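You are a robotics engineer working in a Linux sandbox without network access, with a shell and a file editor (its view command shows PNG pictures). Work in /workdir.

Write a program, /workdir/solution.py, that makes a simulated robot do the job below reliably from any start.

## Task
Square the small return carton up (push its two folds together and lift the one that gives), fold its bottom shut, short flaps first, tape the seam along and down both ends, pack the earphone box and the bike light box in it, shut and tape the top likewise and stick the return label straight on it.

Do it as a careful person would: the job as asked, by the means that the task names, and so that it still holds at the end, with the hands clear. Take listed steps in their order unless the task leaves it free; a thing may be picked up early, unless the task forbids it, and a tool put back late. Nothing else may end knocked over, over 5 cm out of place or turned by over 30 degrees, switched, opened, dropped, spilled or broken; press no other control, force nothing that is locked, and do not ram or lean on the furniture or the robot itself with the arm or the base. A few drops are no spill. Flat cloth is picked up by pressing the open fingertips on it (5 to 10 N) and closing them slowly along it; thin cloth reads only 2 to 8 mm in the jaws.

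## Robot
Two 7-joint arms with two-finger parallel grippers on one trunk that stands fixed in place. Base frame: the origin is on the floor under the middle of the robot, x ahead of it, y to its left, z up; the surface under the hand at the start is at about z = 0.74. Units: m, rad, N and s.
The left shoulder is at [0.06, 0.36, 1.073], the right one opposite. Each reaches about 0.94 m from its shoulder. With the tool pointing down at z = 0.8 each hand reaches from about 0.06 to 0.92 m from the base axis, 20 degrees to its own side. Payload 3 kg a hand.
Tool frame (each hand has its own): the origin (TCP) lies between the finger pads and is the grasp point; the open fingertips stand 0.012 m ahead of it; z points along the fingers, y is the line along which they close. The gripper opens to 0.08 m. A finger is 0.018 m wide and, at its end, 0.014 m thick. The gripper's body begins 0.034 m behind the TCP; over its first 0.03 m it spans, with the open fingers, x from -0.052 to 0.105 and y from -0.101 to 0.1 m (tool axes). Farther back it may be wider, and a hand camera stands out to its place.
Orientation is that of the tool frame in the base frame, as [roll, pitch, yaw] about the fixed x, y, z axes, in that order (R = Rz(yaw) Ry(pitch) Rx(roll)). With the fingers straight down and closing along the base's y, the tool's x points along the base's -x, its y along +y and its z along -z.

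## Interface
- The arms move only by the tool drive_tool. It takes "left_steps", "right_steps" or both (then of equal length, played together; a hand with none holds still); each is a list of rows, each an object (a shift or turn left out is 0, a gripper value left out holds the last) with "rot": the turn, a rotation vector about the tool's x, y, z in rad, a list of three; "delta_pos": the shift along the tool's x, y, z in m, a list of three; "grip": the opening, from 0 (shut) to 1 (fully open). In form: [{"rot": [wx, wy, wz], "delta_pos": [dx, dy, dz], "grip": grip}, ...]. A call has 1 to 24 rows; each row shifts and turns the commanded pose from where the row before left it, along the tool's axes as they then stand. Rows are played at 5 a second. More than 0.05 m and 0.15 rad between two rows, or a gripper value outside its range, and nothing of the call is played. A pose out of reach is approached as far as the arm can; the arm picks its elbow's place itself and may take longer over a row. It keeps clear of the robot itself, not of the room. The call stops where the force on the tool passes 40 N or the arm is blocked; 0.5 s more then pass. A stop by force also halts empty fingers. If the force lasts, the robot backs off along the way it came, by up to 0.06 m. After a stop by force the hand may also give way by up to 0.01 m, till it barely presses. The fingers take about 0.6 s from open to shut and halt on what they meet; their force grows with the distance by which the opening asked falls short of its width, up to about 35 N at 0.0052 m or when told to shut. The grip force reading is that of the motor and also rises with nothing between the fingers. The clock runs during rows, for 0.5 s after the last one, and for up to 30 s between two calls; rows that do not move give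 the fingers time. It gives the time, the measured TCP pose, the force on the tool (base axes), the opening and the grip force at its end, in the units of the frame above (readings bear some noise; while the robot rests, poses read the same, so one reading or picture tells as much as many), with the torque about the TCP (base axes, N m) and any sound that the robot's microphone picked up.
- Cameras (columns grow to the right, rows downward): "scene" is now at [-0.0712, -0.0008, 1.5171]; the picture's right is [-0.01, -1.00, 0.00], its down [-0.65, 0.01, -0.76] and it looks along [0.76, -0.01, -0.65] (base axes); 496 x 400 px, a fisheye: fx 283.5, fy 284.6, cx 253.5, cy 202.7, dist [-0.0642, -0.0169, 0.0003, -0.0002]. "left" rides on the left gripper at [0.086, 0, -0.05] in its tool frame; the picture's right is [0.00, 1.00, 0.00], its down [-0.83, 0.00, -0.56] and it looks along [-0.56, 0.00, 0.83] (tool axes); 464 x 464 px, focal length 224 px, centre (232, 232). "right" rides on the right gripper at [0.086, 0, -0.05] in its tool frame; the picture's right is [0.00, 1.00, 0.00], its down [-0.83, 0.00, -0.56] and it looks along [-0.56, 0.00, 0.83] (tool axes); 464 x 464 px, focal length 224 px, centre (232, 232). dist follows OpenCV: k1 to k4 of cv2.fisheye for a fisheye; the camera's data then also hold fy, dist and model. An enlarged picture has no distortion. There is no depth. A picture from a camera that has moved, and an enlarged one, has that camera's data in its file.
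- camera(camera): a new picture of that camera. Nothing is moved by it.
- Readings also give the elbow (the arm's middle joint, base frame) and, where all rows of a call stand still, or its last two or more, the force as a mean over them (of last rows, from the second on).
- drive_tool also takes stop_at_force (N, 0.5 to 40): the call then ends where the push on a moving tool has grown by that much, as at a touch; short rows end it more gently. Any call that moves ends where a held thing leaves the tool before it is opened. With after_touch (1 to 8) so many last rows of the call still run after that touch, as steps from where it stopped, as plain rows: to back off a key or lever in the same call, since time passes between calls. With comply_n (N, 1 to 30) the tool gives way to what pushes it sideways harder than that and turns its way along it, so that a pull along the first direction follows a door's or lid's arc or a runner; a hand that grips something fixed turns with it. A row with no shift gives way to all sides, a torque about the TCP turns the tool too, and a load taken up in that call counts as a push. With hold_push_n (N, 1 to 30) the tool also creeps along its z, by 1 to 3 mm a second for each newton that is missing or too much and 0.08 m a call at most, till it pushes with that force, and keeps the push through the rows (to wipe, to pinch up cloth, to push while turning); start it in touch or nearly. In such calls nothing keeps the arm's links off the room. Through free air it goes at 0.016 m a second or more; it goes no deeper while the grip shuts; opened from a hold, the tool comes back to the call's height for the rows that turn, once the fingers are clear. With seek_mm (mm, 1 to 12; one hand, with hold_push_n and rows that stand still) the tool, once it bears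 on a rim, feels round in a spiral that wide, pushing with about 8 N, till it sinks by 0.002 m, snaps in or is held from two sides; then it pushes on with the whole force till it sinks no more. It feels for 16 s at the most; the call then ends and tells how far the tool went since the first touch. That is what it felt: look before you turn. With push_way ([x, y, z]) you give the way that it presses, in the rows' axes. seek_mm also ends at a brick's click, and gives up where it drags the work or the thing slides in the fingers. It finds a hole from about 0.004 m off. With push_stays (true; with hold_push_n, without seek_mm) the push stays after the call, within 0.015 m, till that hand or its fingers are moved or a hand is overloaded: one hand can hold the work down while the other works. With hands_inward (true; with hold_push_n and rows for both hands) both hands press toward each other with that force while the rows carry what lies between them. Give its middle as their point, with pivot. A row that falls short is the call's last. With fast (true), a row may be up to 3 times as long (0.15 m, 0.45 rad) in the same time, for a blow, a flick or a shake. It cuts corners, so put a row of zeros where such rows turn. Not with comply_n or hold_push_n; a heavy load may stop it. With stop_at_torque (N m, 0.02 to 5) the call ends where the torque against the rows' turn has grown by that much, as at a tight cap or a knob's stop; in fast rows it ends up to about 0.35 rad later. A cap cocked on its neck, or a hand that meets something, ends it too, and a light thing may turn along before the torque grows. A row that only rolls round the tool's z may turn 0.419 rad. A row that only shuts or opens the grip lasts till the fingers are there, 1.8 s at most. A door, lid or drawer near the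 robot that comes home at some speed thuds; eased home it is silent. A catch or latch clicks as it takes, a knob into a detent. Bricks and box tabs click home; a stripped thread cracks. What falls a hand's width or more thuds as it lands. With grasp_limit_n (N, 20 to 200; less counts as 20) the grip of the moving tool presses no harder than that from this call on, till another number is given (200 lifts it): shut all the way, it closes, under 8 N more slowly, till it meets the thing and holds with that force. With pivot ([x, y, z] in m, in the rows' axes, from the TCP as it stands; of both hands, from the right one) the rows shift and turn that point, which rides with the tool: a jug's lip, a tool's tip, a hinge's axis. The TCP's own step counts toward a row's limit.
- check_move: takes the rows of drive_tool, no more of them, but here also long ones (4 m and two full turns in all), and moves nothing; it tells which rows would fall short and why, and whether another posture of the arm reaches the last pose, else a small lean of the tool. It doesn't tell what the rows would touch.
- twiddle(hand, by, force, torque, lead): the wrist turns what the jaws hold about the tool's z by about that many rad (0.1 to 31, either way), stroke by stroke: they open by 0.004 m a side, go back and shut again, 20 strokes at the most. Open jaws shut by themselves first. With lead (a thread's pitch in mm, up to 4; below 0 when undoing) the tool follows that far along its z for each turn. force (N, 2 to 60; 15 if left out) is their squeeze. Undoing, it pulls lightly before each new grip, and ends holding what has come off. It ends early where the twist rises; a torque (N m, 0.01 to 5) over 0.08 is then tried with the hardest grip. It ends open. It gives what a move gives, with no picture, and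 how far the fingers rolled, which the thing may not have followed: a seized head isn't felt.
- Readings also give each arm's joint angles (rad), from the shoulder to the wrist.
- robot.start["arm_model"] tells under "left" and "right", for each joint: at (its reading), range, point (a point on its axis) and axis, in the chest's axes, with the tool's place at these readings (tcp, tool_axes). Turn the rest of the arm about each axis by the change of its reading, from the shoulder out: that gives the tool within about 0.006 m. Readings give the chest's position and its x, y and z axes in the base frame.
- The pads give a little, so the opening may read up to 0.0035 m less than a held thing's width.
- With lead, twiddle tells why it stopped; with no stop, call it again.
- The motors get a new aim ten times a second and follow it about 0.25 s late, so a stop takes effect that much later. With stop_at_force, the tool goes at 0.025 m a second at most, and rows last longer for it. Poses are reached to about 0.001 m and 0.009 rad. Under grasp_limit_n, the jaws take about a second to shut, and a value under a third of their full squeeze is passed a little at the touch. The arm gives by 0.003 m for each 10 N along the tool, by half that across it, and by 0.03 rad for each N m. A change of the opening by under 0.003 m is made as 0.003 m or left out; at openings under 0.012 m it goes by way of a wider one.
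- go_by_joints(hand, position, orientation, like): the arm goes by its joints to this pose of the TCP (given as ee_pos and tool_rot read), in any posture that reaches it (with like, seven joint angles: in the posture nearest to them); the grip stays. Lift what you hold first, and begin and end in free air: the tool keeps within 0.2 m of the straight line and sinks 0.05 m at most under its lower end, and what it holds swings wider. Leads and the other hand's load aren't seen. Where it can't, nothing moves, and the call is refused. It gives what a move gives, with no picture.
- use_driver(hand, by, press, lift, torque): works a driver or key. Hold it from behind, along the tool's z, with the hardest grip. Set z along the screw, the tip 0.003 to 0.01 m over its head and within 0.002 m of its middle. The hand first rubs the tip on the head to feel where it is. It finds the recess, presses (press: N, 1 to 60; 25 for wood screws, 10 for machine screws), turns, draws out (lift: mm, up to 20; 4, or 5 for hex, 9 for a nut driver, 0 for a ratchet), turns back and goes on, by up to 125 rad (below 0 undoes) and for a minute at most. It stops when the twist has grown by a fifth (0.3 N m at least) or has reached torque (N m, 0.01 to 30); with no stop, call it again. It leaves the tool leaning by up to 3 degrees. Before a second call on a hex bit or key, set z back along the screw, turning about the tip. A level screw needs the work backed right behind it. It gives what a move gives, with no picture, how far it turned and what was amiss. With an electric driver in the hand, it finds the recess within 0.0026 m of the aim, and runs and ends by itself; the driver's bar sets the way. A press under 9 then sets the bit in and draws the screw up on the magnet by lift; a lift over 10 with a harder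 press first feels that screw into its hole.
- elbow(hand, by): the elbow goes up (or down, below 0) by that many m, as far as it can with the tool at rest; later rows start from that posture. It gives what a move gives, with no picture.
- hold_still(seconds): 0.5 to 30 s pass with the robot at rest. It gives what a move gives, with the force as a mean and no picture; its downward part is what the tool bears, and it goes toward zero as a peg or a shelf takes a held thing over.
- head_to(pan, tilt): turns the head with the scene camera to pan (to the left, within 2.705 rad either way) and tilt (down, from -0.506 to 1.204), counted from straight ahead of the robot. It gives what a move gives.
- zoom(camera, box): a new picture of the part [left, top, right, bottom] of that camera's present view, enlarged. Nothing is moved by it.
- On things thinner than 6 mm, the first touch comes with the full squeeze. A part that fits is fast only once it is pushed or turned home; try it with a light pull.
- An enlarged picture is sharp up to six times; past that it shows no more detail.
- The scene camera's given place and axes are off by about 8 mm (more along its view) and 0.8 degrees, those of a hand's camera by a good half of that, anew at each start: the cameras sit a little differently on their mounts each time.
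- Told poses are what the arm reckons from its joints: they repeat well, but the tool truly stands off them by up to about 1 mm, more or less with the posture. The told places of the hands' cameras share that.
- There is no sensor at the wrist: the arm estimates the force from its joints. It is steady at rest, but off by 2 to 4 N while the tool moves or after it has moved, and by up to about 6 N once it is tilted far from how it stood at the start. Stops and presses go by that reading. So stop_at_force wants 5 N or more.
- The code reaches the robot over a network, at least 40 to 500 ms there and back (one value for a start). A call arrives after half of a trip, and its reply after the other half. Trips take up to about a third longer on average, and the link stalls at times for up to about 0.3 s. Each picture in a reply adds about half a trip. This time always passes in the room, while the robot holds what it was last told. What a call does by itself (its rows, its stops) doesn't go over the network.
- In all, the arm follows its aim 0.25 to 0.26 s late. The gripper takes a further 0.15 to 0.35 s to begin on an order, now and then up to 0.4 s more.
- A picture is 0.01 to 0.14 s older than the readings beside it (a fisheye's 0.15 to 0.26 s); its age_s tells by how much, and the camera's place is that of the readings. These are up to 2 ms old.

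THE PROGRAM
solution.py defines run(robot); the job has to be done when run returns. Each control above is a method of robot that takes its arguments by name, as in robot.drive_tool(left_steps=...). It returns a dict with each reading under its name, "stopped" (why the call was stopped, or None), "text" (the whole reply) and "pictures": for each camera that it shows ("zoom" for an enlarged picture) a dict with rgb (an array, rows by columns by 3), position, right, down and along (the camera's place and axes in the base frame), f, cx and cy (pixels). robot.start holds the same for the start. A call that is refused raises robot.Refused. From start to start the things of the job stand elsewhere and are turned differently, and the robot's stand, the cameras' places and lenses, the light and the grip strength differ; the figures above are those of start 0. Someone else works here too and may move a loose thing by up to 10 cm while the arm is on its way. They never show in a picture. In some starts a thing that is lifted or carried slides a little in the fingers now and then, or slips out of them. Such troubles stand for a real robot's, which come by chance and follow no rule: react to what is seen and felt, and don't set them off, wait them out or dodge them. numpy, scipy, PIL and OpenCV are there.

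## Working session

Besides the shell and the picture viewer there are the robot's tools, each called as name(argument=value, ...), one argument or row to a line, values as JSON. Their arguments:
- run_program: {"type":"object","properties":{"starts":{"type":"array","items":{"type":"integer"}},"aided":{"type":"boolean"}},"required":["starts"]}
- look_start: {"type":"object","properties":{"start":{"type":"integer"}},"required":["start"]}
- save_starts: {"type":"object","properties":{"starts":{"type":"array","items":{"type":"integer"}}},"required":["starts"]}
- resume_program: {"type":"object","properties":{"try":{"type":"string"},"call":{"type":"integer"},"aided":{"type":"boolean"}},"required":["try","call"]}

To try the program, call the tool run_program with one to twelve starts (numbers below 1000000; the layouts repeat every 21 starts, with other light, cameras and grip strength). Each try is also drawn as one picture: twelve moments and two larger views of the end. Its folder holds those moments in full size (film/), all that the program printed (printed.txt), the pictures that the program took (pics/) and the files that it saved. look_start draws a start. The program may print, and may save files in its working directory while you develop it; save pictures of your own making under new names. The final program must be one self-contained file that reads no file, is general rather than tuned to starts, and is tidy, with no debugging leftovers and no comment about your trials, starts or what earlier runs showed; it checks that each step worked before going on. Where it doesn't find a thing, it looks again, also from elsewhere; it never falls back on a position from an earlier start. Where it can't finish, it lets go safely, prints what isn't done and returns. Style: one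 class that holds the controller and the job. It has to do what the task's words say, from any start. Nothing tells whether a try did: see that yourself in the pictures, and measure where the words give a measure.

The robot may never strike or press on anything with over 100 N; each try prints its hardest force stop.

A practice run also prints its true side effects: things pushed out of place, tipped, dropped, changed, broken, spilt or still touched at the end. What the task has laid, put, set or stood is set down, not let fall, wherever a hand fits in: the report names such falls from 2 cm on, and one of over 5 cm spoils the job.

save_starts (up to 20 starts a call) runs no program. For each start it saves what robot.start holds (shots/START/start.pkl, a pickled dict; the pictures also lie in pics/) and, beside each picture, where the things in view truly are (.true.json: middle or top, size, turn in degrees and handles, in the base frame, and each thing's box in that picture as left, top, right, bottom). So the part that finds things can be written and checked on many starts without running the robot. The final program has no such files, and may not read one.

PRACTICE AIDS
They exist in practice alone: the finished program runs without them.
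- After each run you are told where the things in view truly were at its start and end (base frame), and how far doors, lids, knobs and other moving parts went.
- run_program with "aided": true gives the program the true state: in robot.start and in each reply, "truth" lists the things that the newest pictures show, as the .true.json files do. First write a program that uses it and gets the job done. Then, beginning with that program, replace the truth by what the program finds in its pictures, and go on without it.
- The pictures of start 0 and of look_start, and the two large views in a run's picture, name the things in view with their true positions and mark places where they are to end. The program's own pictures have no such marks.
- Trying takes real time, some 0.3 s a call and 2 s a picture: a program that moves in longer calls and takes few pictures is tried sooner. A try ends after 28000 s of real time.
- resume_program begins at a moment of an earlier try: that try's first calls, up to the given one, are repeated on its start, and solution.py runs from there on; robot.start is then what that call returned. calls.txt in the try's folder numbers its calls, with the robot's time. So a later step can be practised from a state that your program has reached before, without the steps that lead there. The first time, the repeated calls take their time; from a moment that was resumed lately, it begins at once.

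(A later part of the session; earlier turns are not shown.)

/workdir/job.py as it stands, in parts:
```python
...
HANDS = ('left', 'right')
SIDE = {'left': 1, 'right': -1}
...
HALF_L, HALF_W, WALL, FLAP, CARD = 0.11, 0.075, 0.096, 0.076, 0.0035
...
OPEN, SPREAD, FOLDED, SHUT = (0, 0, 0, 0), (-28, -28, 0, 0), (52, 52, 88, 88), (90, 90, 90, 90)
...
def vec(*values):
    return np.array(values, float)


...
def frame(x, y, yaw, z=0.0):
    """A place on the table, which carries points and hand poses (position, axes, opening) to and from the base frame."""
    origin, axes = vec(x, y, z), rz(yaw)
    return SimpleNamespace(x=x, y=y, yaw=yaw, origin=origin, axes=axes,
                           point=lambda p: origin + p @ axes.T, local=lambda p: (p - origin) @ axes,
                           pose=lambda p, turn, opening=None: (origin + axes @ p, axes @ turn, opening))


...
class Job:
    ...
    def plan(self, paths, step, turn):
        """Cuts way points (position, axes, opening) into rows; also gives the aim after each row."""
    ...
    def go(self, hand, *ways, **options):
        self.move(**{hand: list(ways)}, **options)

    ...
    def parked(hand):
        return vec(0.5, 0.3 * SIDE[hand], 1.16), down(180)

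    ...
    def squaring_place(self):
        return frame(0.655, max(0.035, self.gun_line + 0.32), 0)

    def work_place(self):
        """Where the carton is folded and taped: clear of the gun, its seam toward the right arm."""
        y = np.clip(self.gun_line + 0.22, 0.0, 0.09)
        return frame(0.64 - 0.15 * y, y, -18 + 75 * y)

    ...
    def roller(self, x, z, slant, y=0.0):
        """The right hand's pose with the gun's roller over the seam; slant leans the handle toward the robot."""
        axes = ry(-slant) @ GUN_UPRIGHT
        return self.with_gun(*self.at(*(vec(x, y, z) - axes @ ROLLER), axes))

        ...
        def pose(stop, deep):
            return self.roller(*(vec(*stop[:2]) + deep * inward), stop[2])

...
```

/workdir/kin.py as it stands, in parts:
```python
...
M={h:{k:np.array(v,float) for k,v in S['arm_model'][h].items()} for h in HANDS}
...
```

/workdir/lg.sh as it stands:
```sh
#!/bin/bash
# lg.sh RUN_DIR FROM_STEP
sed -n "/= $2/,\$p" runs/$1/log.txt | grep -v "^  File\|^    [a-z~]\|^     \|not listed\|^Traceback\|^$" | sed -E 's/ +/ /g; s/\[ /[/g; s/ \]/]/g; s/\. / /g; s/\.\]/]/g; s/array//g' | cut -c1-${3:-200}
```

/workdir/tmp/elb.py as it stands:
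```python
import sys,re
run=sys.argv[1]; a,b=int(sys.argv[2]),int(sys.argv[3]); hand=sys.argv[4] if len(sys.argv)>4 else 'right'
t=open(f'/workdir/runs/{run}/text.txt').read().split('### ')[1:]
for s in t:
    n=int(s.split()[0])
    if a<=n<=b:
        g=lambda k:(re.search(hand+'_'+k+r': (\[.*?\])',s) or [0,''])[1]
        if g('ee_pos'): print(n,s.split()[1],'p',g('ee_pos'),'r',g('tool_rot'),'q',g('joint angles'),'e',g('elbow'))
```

```bash
cd /workdir && ./lg.sh 065_start5 clear 200 | grep -B8 -A8 "MISHAP" | head -40; echo; ./lg.sh 065_start19 clear 160 | head -28; python3 tmp/elb.py 065_start13 153 163
```

```text
[37 #27] see bike light box 0.65 1.00 True: (0.653 0.399 58.6) d[1.2 -0.2] -0.6 tilt 0 z 0.76
[42 #29] gripped bike light box: l e[0 -0.4 -0.5] F[0 -2 -0] w45.3 grip 0.0 18.8
[56 #38] see bike light box 0.43 1.00 True: (0.626 0.478 89.6) d[5.1 -3.5] -0.6 tilt 0 z 0.76
[58 #40] see earphone box 0.53 1.00 True: (0.870 0.267 122.1) d[4 -4.4] -0.1 tilt 0 z 0.757
 > move_box ('earphone box',) #40
[64 #43] see earphone box 0.65 1.00 True: (0.874 0.263 122.9) d[-0.1 0.2] -0.9 tilt 0 z 0.757
[69 #45] gripped earphone box: l e[0.2 0 -0.6] F[-0 -0 -0] w56.4 grip 0.0 18.4
 !! 49 stopped in row 3 (left hand): the force on the tool passed its limit at 40 N (the readings are from after the stop); the commanded pose is now the measured one
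 !! MISHAP stopped in row 3 (left hand): the force on the tool passed its limit at 40 N (the readings are from after the stop); the commanded pose is now the measured one ['move_box', '<lambda>', 'put
[90 #59] see earphone box 0.51 1.00 True: (0.754 0.479 88.7) d[4.8 -4.1] -0.7 tilt 0 z 0.757
elbow (-0.3841, 23)
===== square call 61 clock 93.2
[97 #65] match 0.87 ('flat', (0, 0, 0, 0)):
[97 #65] found carton: (0.672 0.132 7.6) | | back wall [0.68, 0.056, 0.751] 6.9
 > slide_flat #65
[116 #74] match 0.84 ('flat', (0, 0, 0, 0)):
[116 #74] found carton: (0.658 0.143 0.2) | | back wall [0.657, 0.067, 0.751] -0.0

===== clear call 23 clock 29.7
[31 #25] see earphone box 0.58 1.00 True: (0.666 0.406 98.1) d[1.2 -3.1] -0.1 tilt 0 z 0.757
 > move_box ('earphone box',) #25
[37 #28] see earphone box 0.70 1.00 True: (0.667 0.403 98.3) d[-0.2 0.5] -0.3 tilt 0 z 0.757
[42 #30] gripped earphone box: l e[0.7 -0.6 -0] F[-1 -1 1] w52.9 grip 0.0 21.3
[54 #39] see earphone box 0.62 1.00 True: (0.628 0.450 90.1) d[1.6 -3.5] -0.1 tilt 0 z 0.757
[56 #41] see bike light box 0.60 0.78 True: (0.886 0.083 34.6) d[2.5 -2.3] 0.4 tilt 0 z 0.76
 > draw_box_nearer ('bike light box',) #41
[64 #44] see bike light box 0.72 1.00 True: (0.887 0.081 35.1) d[1.2 -0.3] -0.1 tilt 0 z 0.76
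[69 #46] box pressed: l e[0.6 0.1 2.2] F[-1 -1 3] w0.0
[74 #47] box drawn: l e[0.9 1.4 1.7] F[2 -0 4] w0.0
[86 #52] see bike light box 0.59 0.80 True: (0.842 0.244 45.8) d[1.6 -1.6] 0.2 tilt 0 z 0.76
 > move_box ('bike light box',) #53
[93 #56] see bike light box 0.74 1.00 True: (0.844 0.242 46.2) d[-0.3 0.4] -0.2 tilt 0 z 0.76
[98 #58] gripped bike light box: l e[-0.1 -0.1 -0.6] F[-1 -1 -2] w46.5 grip 0.1 21.0
[111 #67] see bike light box 0.52 0.74 True: (0.756 0.449 89.9) d[1.5 -3.1] 0.1 tilt 0 z 0.76
elbow (-0.3789, 29)
===== square call 68 clock 113.4
[116 #71] match 0.95 ('flat', (0, 0, 0, 0)):
[116 #71] found carton: (0.689 0.033 7.9) | | back wall [0.697, -0.043, 0.751] 7.5
 > slide_flat #71
[133 #79] match 0.97 ('flat', (0, 0, 0, 0)):
[133 #79] found carton: (0.657 0.084 -0.6) | | back wall [0.656, 0.008, 0.751] -1.1
 > push_folds_together #79
[142 #82] squeezed: l e[0 9.1 0.5] F[-2 17 -0] w54.9 r e[1.3 -8.1 0.3] F[1 -18 0] w54.9
[155 #86] pinned: l e[-0.7 0.2 0.2] F[-0 0 -3] w54.9 r e[0.5 0.8 4.1] F[-1 -1 7] w55.2
[166 #89] overbent: r e[0.4 1 3.4] F[0 -3 4] w54.9
[200 #98] match 0.85 ('lying', (0, 0, 0, 0)):
153 drive_tool p [0.7103, -0.1739, 0.9145] r [2.639, -0.815, 2.518] q [-0.129, 0.742, 0.251, 1.522, 0.77, 1.264, 0.538] e [0.333, -0.3751, 1.2519]
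154 drive_tool p [0.7102, -0.1738, 0.9143] r [2.639, -0.815, 2.518] q [-0.129, 0.742, 0.251, 1.522, 0.77, 1.264, 0.538] e [0.333, -0.3751, 1.2519]
155 drive_tool p [0.7104, -0.1738, 0.9142] r [2.639, -0.815, 2.518] q [-0.129, 0.742, 0.251, 1.522, 0.77, 1.264, 0.538] e [0.333, -0.3751, 1.2519]
156 go_by_joints p [0.7108, -0.1745, 0.9139] r [2.639, -0.815, 2.518] q [-0.129, 0.744, 0.251, 1.518, 0.77, 1.265, 0.538] e [0.333, -0.3751, 1.2519]
157 drive_tool p [0.7108, -0.1744, 0.914] r [2.639, -0.815, 2.518] q [-0.129, 0.742, 0.251, 1.52, 0.77, 1.264, 0.538] e [0.333, -0.3751, 1.2519]
158 drive_tool p [0.7248, -0.2203, 1.0592] r [2.643, -0.815, 2.517] q [-0.199, 0.607, 0.241, 1.374, 0.74, 1.518, 0.689] e [0.3052, -0.3892, 1.2869]
159 go_by_joints p [0.4996, -0.3007, 1.1599] r [3.142, -0.001, 3.138] q [0.302, -0.368, -0.145, 2.224, -0.056, 1.285, 0.185] e [0.0281, -0.3831, 1.3971]
160 drive_tool p [0.4996, -0.3007, 1.1603] r [3.142, 0.0, 3.138] q [0.302, -0.37, -0.145, 2.225, -0.056, 1.283, 0.185] e [0.027, -0.3831, 1.3969]
162 drive_tool p [0.6303, -0.1657, 0.8831] r [-3.136, -0.002, 2.74] q [0.375, 0.417, -0.049, 2.018, 0.026, 0.712, 0.714] e [0.251, -0.2891, 1.3289]
163 drive_tool p [0.63, -0.1656, 0.8829] r [-3.135, -0.002, 2.74] q [0.377, 0.417, -0.049, 2.018, 0.024, 0.714, 0.714] e [0.25, -0.2889, 1.3289]
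```

```bash
cd /workdir && cat > tmp/dry.py <<'E'
# dry run of the open-loop moves: wrist distance per action
import sys; sys.path.insert(0,'/workdir')
import job, traceback
from job import *
def dmin(hand,p,A):
    s=vec(.06,.36*SIDE[hand],1.073); c=p-.21*A[:,2]; d=s-c; a=d@A[:,2]; r=np.linalg.norm(d-a*A[:,2])
    return np.hypot(a,r-.088)
class Dry(Job):
    def __init__(s,gl):
        s.aim={h:s.parked(h) for h in HANDS}; s.gun_line=gl; s.worst={}; s.stance,s.flaps='flat',OPEN; s.gun_slide=np.zeros(2); s.packed={}; s.taped=set(); s.heard=''
        s.now={'right_finger_force':40}; s.w=CARD; s.things={}; s.carried=SimpleNamespace()
    def rec(s,h,p,A):
        f=[x for x in traceback.extract_stack() if x.filename.endswith('job.py') and x.name not in('go','both','shift','move')]
        k=(f[0].name,h); d=dmin(h,p,A)
        if d>s.worst.get(k,(0,))[0]: s.worst[k]=(d,f[-1].lineno,np.round(p,3))
    def move(s,left=None,right=None,step=.04,turn=.14,**k):
        paths={h:w if isinstance(w,list) else [w] for h,w in zip(HANDS,(left,right)) if w is not None}
        rows,aims=s.plan(paths,step,turn)
        for h in paths:
            for p,A in aims[h]: s.rec(h,p,A)
            s.aim[h]=aims[h][-1]
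    def jump(s,h,pose,like): s.rec(h,*pose[:2]); s.aim[h]=pose[:2]
    def grip(s,*a,**k): pass
    def wait(s,t): pass
    def raise_elbow(s): pass
    def lag(s,h): return vec(0,.005*SIDE[h],.008)
    def opening(s,h): return s.w
    def load(s): return np.zeros(4)
    def roll(s,stops,inward,push,depth,tries):
        for st in stops: s.go('right',s.roller(*st))
        return depth
    def take_gun(s): pass
    def lay_gun_down(s): pass
    def take_label(s): pass
for gl,dx,dy in ((-.129,0,0),(-.129,.02,.01),(-.26,0,0),(-.26,.03,0),(-.347,.03,-.01)):
    j=Dry(gl)
    def do(f,stance,flaps,place=None,*a):
        w=place or j.work_place(); j.carton=frame(w.x+dx,w.y+dy,w.yaw); j.stance,j.flaps=stance,flaps; j.aim={h:j.parked(h) for h in HANDS}; j.taped=set()
        try: f(*a)
        except Trouble as e: print('T',e)
    do(j.push_folds_together,'flat',OPEN,j.squaring_place()); do(j.lift_tube,'lying',OPEN,frame(.655,.11,0))
    for st,fl in (('bottom up',OPEN),('upright',SPREAD)):
        do(j.tow,st,fl); do(j.fold_short_flaps,st,fl); do(j.fold_long_flaps,st,fl); do(j.lay_strip,st,FOLDED); do(j.push_round,st,SHUT,None,92)
    do(j.flip,'bottom up',SHUT); do(j.spread_long_flaps,'upright',OPEN); do(j.stick_label,'upright',SHUT)
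    print(gl,dx,dy)
    for k,v in j.worst.items():
        if v[0]>.69: print('   ',k,'%.3f'%v[0],*v[1:])
E
python3 tmp/dry.py; python3 -c "
import kin; print(kin.M['right']['range'])"
```

```text
-0.129 0 0
    ('lift_tube', 'right') 0.699 831 [0.677 0.11  0.989]
    ('fold_short_flaps', 'right') 0.725 936 [0.777 0.068 1.015]
    ('push_round', 'right') 0.696 877 [0.754 0.014 1.   ]
-0.129 0.02 0.01
    ('lift_tube', 'right') 0.699 831 [0.677 0.11  0.989]
    ('fold_short_flaps', 'right') 0.747 936 [0.797 0.078 1.015]
    ('push_round', 'right') 0.718 877 [0.774 0.024 1.   ]
-0.26 0 0
-0.26 0.03 0
    ('fold_short_flaps', 'right') 0.713 936 [ 0.817 -0.04   1.015]
-0.347 0.03 -0.01
    ('fold_short_flaps', 'right') 0.709 936 [ 0.817 -0.05   1.015]
[[-2.8623  2.8623]
 [-1.7279  1.7279]
 [-2.8623  2.8623]
 [ 0.1047  3.0369]
 [-2.8623  2.8623]
 [-0.576   3.1241]
 [-3.6477  2.0769]]
```

```bash
cd /workdir && wc -l job.py && sed -n 1,420p job.py
```

```text
1530 job.py
"""Squares, folds, tapes, packs and labels the small return carton with two arms."""
from types import SimpleNamespace

import cv2
import numpy as np
from scipy.spatial.transform import Rotation

Trouble = RuntimeError

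# The robot. Lengths are in metres, angles in degrees, joint angles in radians.
HANDS = ('left', 'right')
SIDE = {'left': 1, 'right': -1}
HOME = {'left': [-0.13, -0.36, 0.0, 2.25, 0.0, 1.27, -0.13], 'right': [0.33, -0.37, -0.17, 2.25, -0.06, 1.27, 0.18]}
LOOKOUTS = ((0.5, 0.3, 1.16, 180), (0.6, 0.3, 1.12, 140), (0.55, 0.16, 1.2, 180), (0.62, 0.22, 1.1, 215))
SHOULDER = np.array([0.06, 0.36])
TIP = 0.012
CAMERA = np.array([0.086, 0.0, -0.05])

# The carton: its measures, the height of its upper hinges in each stance and the angles at which its flaps rest.
TABLE = 0.74
HALF_L, HALF_W, WALL, FLAP, CARD = 0.11, 0.075, 0.096, 0.076, 0.0035
RIMS = {'flat': TABLE + 0.045, 'lying': TABLE + 0.12, 'bottom up': TABLE + FLAP + WALL, 'upright': TABLE + CARD + WALL}
OPEN, SPREAD, FOLDED, SHUT = (0, 0, 0, 0), (-28, -28, 0, 0), (52, 52, 88, 88), (90, 90, 90, 90)
SHORT_FOLD = 69

# The boxes (width, length, height), the tape gun and the label.
BOXES = {'earphone box': (0.054, 0.088, 0.034), 'bike light box': (0.046, 0.115, 0.040)}
PACKING_TILT = 16
GUN_GRIP = np.array([-0.051, -0.017, TABLE + 0.029])
GUN_UPRIGHT = np.array([[0.0, 1, 0], [0, 0, 1], [1, 0, 0]])
ROLLER = np.array([-0.191, -0.0345, 0.0])
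ROLLER_R, HANDLE_WIDTH, GUN_LEAN, TAIL = 0.011, 0.022, 88, 0.056
LABEL_HALF, LABEL_TAB, LABEL_PITCH, FEEDER = (0.05, 0.033), 0.03, 60, 0.815

# How far each thing's tint stands out from the table's.
CONTRAST = {'carton': 0.118, 'tape': 0.45, 'earphone box': 1.0, 'bike light box': 0.8, 'tape gun': 1.1, 'label': 0.9}


# -------------------------------------------------------------------- geometry

def vec(*values):
    return np.array(values, float)


def up(height):
    return vec(0, 0, height)


def sin(degrees):
    return np.sin(np.radians(degrees))


def cos(degrees):
    return np.cos(np.radians(degrees))


def turning(rotation_vector):
    return Rotation.from_rotvec(rotation_vector, degrees=True).as_matrix()


def rx(degrees):
    return turning([degrees, 0, 0])


def ry(degrees):
    return turning([0, degrees, 0])


def rz(degrees):
    return turning([0, 0, degrees])


def wrap(angle, period=360.0, middle=0.0):
    return (angle - middle + period / 2) % period - period / 2 + middle


def down(camera_side, tilt=0.0):
    """Fingers down, the hand camera toward an azimuth and raised by a tilt."""
    return rz(camera_side) @ np.diag([1.0, -1.0, -1.0]) @ ry(tilt)


def bearing(hand, x, y):
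    """The direction from a hand's shoulder to a spot."""
    return np.degrees(np.arctan2(y - SHOULDER[1] * SIDE[hand], x - SHOULDER[0]))


def stretch(hand, x, y):
    """The distance from a hand's shoulder to a spot, seen from above."""
    return np.hypot(y - SHOULDER[1] * SIDE[hand], x - SHOULDER[0])


def pressing(hand, point, camera_side):
    """The pose of a shut hand whose fingertips bear on a point; it leans as far as the reach needs."""
    lean = np.clip((stretch(hand, *point[:2]) - 0.76) / 0.003, 0, 40)
    axes = turning(rz(bearing(hand, *point[:2])) @ vec(0, -lean, 0)) @ down(camera_side)
    return point - TIP * axes[:, 2] + up(abs(axes[2, :2]) @ vec(0.009, 0.011)), axes, 0.0


def frame(x, y, yaw, z=0.0):
    """A place on the table, which carries points and hand poses (position, axes, opening) to and from the base frame."""
    origin, axes = vec(x, y, z), rz(yaw)
    return SimpleNamespace(x=x, y=y, yaw=yaw, origin=origin, axes=axes,
                           point=lambda p: origin + p @ axes.T, local=lambda p: (p - origin) @ axes,
                           pose=lambda p, turn, opening=None: (origin + axes @ p, axes @ turn, opening))


def between(start, goal, share):
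    return frame(*(vec(start.x, start.y, start.yaw) * (1 - share) + vec(goal.x, goal.y, goal.yaw) * share))


def close(one, other, distance, angle):
    return np.hypot(one.x - other.x, one.y - other.y) < distance and abs(one.yaw - other.yaw) < angle


# -------------------------------------------------------------------- shapes, as lists of convex solids

def block(xs, ys, zs):
    return np.array([(x, y, z) for x in xs for y in ys for z in zs], float)


def span(half, middle=0.0):
    return middle - half, middle + half


def placed(solids, x, y, yaw, z=0.0):
    axes = rz(yaw)
    return [solid @ axes.T + vec(x, y, z) for solid in solids]


def sleeve(shear, lower, upper):
    """The carton's walls and flaps about its middle. Flap angles run: left, right, near, far."""
    solids = []
    sides = ((90, HALF_L, HALF_W, 0.0), (-90, HALF_L, HALF_W, 0.0), (180, HALF_W, HALF_L, 0.004), (0, HALF_W, HALF_L, 0.004))
    for (turn, half, out, drop), low, high in zip(sides, lower, upper):
        panels = [block((0, CARD), span(half + CARD / 2), span(WALL / 2 - drop / 2))]
        for side, angle in ((-1, low), (1, high)):
            flap = block((0, CARD), span(half - 0.002), (0, FLAP)) @ ry(-angle).T + up(WALL / 2 - drop)
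            panels.append(flap * vec(1, 1, side))
        solids += placed([panel + vec(out, 0, 0) for panel in panels], 0, 0, turn)
    return [solid @ np.array([[1, 0, 0], [sin(shear), cos(shear), 0], [0, 0, 1]]) for solid in solids]


def carton_shape(stance, flaps):
    """The carton in a stance and with its upper flaps at given angles, by its place and its shear."""
    def shape(x, y, yaw, shear=0.0):
        if stance == 'flat':
            return placed([block(span(FLAP + WALL / 2), span(HALF_L + HALF_W - CARD), (0, 0.012)),
                           block(span(WALL / 2), span(HALF_L + HALF_W), (0, 0.012))], x, y, yaw, TABLE)
        if stance == 'lying':
            solids = [solid[:, [2, 0, 1]] for solid in sleeve(shear, OPEN, OPEN)]
            return placed(solids, x, y, yaw, TABLE + CARD + HALF_W * cos(shear))
        return placed(sleeve(shear, OPEN if stance == 'bottom up' else SHUT, flaps), x, y, yaw, RIMS[stance] - WALL / 2)
    return shape


def slab_shape(half_length, half_width, *levels):
    return lambda x, y, yaw: placed([block(span(half_length), span(half_width), levels)], x, y, yaw)


def handle_solid():
    return block((-0.1005, 0.029), span(0.0104), span(0.0155, 0.001))


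def gun_shape(x, y, yaw):
    hub = [(0.0367 + 0.0366 * cos(a), 0.009 + 0.0366 * sin(a), TABLE + 0.058) for a in range(0, 360, 20)]
    return placed([handle_solid() + GUN_GRIP, np.array(hub)], x, y, yaw)


def model(kind):
    """The shape of a loose thing, the level of its plan, the period of its turn and the hand that looks for it."""
    if kind in BOXES:
        width, length, height = BOXES[kind]
        return slab_shape(length / 2, width / 2, TABLE, TABLE + height), TABLE + height / 2, 180, 'left'
    if kind == 'label':
        return slab_shape(*LABEL_HALF, FEEDER + 0.0015), FEEDER, 180, 'right'
    return gun_shape, TABLE + 0.05, 360, 'right'


# -------------------------------------------------------------------- pictures

def project(picture, points):
    local = (points - picture.position) @ picture.axes
    return picture.centre + picture.f * local[..., :2] / np.maximum(local[..., 2:], 1e-3)


def sample(image, pixels):
    flat = pixels.reshape(-1, pixels.shape[-2], 2).astype(np.float32)
    return cv2.remap(image, flat, None, cv2.INTER_LINEAR, borderValue=[np.nan] * 3).reshape(pixels.shape[:-1] + image.shape[2:])


def colours(picture, points):
    return sample(cv2.blur(picture.rgb, (3, 3)), project(picture, points))


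def cover(picture, solids):
    mask = np.zeros(picture.rgb.shape[:2], np.float32)
    for solid in solids:
        hull = cv2.convexHull(np.clip(project(picture, solid), -3000, 3000).astype(np.float32))
        cv2.fillConvexPoly(mask, np.round(hull * 16).astype(np.int32), 1.0, shift=4)
    return mask


def grid(z, step):
    xs, ys = np.meshgrid(np.arange(0.45, 1.06, step), np.arange(-0.66, 0.68, step), indexing='ij')
    return np.dstack([xs, ys, np.full_like(xs, z)])


def tint(rgb, kind):
    r, g, b = np.moveaxis(np.log(rgb + 2.0), -1, 0)
    return {'carton': 2 * g - r - b, 'tape': g - b, 'earphone box': b - np.maximum(r, g),
            'bike light box': g - np.maximum(r, b), 'tape gun': r - g - np.maximum(g - b, 0),
            'label': np.minimum(g, b)}[kind] / CONTRAST[kind]


def likeness(picture, kind):
    """A function that tells how much a colour is that of a kind of thing: 0 for the table's, 1 for the thing's."""
    table = sample(cv2.blur(picture.rgb, (5, 5)), project(picture, grid(TABLE, 0.01)[12:50, 20:122]))
    table = table[np.isfinite(table[..., 0])]
    level = np.percentile(tint(table, kind), 35 if kind == 'carton' else 50) if table.size else 0
    return lambda rgb: np.clip(np.nan_to_num(tint(rgb, kind) - level), -0.3, 1.3)


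def share_like(picture, kind, points, least=0.5):
    """The share of some points that show a kind of thing's colour."""
    return np.mean(likeness(picture, kind)(colours(picture, points[None])) > least)


def outline(picture, solids, piece):
    """Pieces of the solids' common outline, as weights on their corners, with outward normals and chords."""
    corners = np.vstack(solids)
    pixels = project(picture, corners)
    weights, chords, first = [], [], 0
    for solid in solids:
        hull = first + cv2.convexHull(pixels[first:first + len(solid)].astype(np.float32), returnPoints=False)[:, 0]
        first += len(solid)
        for i, j in zip(hull, np.roll(hull, -1)):
            count = int(np.linalg.norm(corners[j] - corners[i]) / piece + 0.6)
            for share in (np.arange(count) + 0.5) / max(count, 1):
                weights.append(np.bincount([i, j], [1 - share, share], len(corners)))
                chords.append((pixels[j] - pixels[i]) / count)
    weights, chords = np.array(weights), np.array(chords)
    normals = chords[:, ::-1] * vec(1, -1) / (np.linalg.norm(chords, axis=1, keepdims=True) + 1e-9)
    beyond = project(picture, weights @ corners) + 2 * normals
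    free = sample(cover(picture, solids), beyond[None])[0] < 0.1
    return weights[free], normals[free], chords[free]


def edges(picture, like, pixels, normals, chords, step):
    """Where a thing's colour ends near pieces of its outline, in pixels outward, and how clearly."""
    along = chords[:, None, None] * np.linspace(-0.45, 0.45, 9)[:, None]
    across = normals[:, None, None] * (step[:, None] * np.arange(-20, 21))[..., None, None]
    profile = sample(picture.rgb, pixels[:, None, None] + along + across).mean(2)
    profile[~np.isfinite(profile).all((1, 2))] = 0
    alike = like(profile)
    best = 6 + np.cumsum(alike - alike.mean(1, keepdims=True), 1)[:, 6:34].argmax(1)
    near = np.take_along_axis(profile, (best[:, None] + np.arange(-5, 7))[..., None], 1)
    inner, outer = near[:, :3].mean(1), near[:, -3:].mean(1)
    way = inner - outer - 0.7 * (inner - outer).mean(1, keepdims=True)
    inside = np.einsum('nkc,nc->nk', near - outer[:, None], way) / (((inner - outer) * way).sum(1, keepdims=True) + 1e-6)
    return (best - 25.5 + np.clip(inside, 0, 1).sum(1)) * step, like(inner) - like(outer)


def fit(views, guess, spread, reaches, piece):
    """Adjusts values till the shape of each view (picture, likeness, shape) lies on the edges in its picture.
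    Also gives the share of the outlines that does."""
    values, spread, quality = vec(*guess), vec(*spread), 0.0
    for reach in reaches:
        found = []
        for picture, like, shape in views:
            solids = shape(*values)
            weights, normals, chords = outline(picture, solids, piece)
            if len(weights) == 0:
                return values, 0.0
            points = weights @ np.vstack(solids)
            pixels = project(picture, points)
            scale = picture.f / np.maximum((points - picture.position) @ picture.axes[:, 2], 1e-3)
            miss, clarity = edges(picture, like, pixels, normals, chords, np.maximum(0.6, reach / 14 * scale))
            moves = [project(picture, weights @ np.vstack(shape(*(values + 1e-3 * step)))) - pixels for step in np.diag(spread)]
            found.append(np.column_stack([miss / scale, clarity, (np.array(moves) * normals).sum(2).T / scale[:, None] / 1e-3]))
        miss, clarity, slope = np.hsplit(np.vstack(found), [1, 2])
        change = np.zeros((len(values), 1))
        for width in (1.0, 0.5, 0.3, 0.2, 0.15):
            weight = np.clip(2.5 * clarity - 0.3, 0, 1) / ((width * reach) ** 2 + (miss - slope @ change) ** 2)
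            change = np.linalg.solve(slope.T @ (weight * slope) + np.eye(len(values)),
                                     slope.T @ (weight * miss) - ((values - guess) / spread)[:, None])
        values += change[:, 0] * spread
        quality = np.mean((clarity > 0.3) & (abs(miss - slope @ change) < 0.8 * reach))
    return values, quality


def spots(pictures, kind, shape, z, period, leftmost=1.0):
    """For each turn of a shape: how well its plan matches the pictures on a level, and its best place."""
    step = 0.004
    points = grid(z, step)
    plan = np.min([np.clip(likeness(picture, kind)(colours(picture, points)), 0, 1) for picture in pictures], 0)
    gaps = np.ones((5, 5) if kind in ('carton', 'tape gun') else (11, 11))
    plan = cv2.morphologyEx(plan, cv2.MORPH_CLOSE, gaps) * (points[..., 1] < leftmost)
    found = []
    for yaw in np.arange(-period / 2, period / 2, 5):
        mask = np.zeros((131, 131), np.uint8)
        solids = shape(0, 0, yaw)
        for solid in [np.vstack(solids)] if kind == 'carton' else solids:
            cv2.fillConvexPoly(mask, cv2.convexHull(np.round(solid[:, 1::-1] / step + 65).astype(np.int32)), 1)
        ring = cv2.dilate(mask, np.ones((9, 9))) - mask
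        score = cv2.filter2D(plan, -1, mask / mask.sum() - ring / ring.sum(), borderType=cv2.BORDER_CONSTANT)
        where = np.unravel_index(score.argmax(), score.shape)
        found.append((score[where], (*points[where][:2], yaw)))
    return found


class Job:
    """Drives the robot and does the job, step by step, looking after each step whether it worked."""

    def __init__(self, robot):
        self.robot = robot
        self.mishaps = (Trouble, robot.Refused)
        self.now = robot.start
        self.aim = {hand: (self.position(hand), self.axes(hand)) for hand in HANDS}
        self.heard = ''
        self.mounts = {hand: (np.zeros(3), np.zeros(3)) for hand in HANDS}
        self.pictures = []
        self.things = {}
        self.carton = frame(0.7, 0.0, 0.0)
        self.stance, self.flaps = 'flat', OPEN
        self.front_is_left = True
        self.gun_line = 0.0
        self.gun_home = None
        self.gun_slide = np.zeros(2)
        self.idle_load = np.zeros(4)
        self.taped = set()
        self.packed = {}
        self.carried = None

    # ---------------------------------------------------------------- motion

    def position(self, hand):
        return np.array(self.now[hand + '_ee_pos'], float)

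    def axes(self, hand):
        return Rotation.from_euler('xyz', self.now[hand + '_tool_rot']).as_matrix()

    def force(self, hand):
        return np.array(self.now.get(hand + '_mean force') or self.now[hand + '_ft_force'], float)

    def opening(self, hand):
        return self.now[hand + '_grip_width']

    def lag(self, hand):
        """How far something holds a hand off its aim."""
        return self.position(hand) - self.aim[hand][0]

    def note(self, reply):
        self.now = reply
        self.heard += ' '.join(line for line in reply['text'].splitlines() if line.startswith('heard'))
        return reply

    def plan(self, paths, step, turn):
        """Cuts way points (position, axes, opening) into rows; also gives the aim after each row."""
        rows, aims = {hand: [] for hand in paths}, {hand: [] for hand in paths}
        last = {hand: self.aim[hand] for hand in paths}
        for k in range(max(len(path) for path in paths.values())):
            legs, count = {}, 1
            for hand, path in paths.items():
                p, axes, opening = (tuple(path[min(k, len(path) - 1)]) + (None, None))[:3]
                shift = p - last[hand][0]
                spin = np.zeros(3) if axes is None else Rotation.from_matrix(last[hand][1].T @ axes).as_rotvec()
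                legs[hand] = shift, spin, opening
                count = max(count, int(np.ceil(max(np.linalg.norm(shift) / step, np.linalg.norm(spin) / turn) - 1e-6)))
            for hand, (shift, spin, opening) in legs.items():
                for _ in range(count):
                    p, axes = last[hand]
                    row = {'delta_pos': (axes.T @ shift / count).tolist(), 'rot': (spin / count).tolist()}
                    if opening is not None:
                        row['grip'] = float(np.clip(opening / 0.08, 0, 1))
                    last[hand] = p + shift / count, axes @ Rotation.from_rotvec(spin / count).as_matrix()
                    rows[hand].append(row)
                    aims[hand].append(last[hand])
        return rows, aims

    def move(self, left=None, right=None, step=0.04, turn=0.14, rest=0, slack=0.01, **options):
        """Moves one hand or both through way points. A stop is trouble, and so is ending over slack short."""
        paths = {hand: way if isinstance(way, list) else [way] for hand, way in zip(HANDS, (left, right)) if way is not None}
        rows, aims = self.plan(paths, step, turn)
        for hand in paths:
            rows[hand] += [{'delta_pos': [0.0, 0.0, 0.0]}] * rest
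            aims[hand] += aims[hand][-1:] * rest
        total = len(next(iter(rows.values())))
        size = int(np.ceil(total / np.ceil(total / 24)))
        for first in range(0, total, size):
            steps = {hand + '_steps': rows[hand][first:first + size] for hand in paths}
            resting = {hand: (self.position(hand), self.axes(hand)) for hand in HANDS if hand not in paths}
            reply = self.note(self.robot.drive_tool(**steps, **options))
            short = [hand for hand in paths if hand + ' hand out of reach' in reply['text']]
            for hand in paths:
                arrived = not reply['stopped'] and hand not in short
                self.aim[hand] = aims[hand][min(first + size, total) - 1] if arrived else (self.position(hand), self.axes(hand))
            if reply['stopped']:
                self.aim.update(resting)
                if 'left the tool' in reply['stopped']:
                    self.carried = None
                raise Trouble(reply['stopped'])
            if any(np.linalg.norm(self.position(hand) - aims[hand][-1][0]) > slack for hand in short):
                raise Trouble('the %s hand cannot reach its aim' % short[0])
            if short:
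                return

    def go(self, hand, *ways, **options):
        self.move(**{hand: list(ways)}, **options)

    def both(self, *ways, **options):
        """Moves both hands through way points, each given as a pose for either hand."""
        self.move(**{hand: [way[hand] for way in ways] for hand in HANDS}, **options)

    def shift(self, hand, by, **options):
        self.go(hand, (self.aim[hand][0] + by,), **options)

    def jump(self, hand, pose, like):
        """Goes to a pose by the joints, in the posture nearest to the given one."""
        turn = Rotation.from_matrix(pose[1] @ ry(1e-3)).as_euler('xyz')
        try:
```

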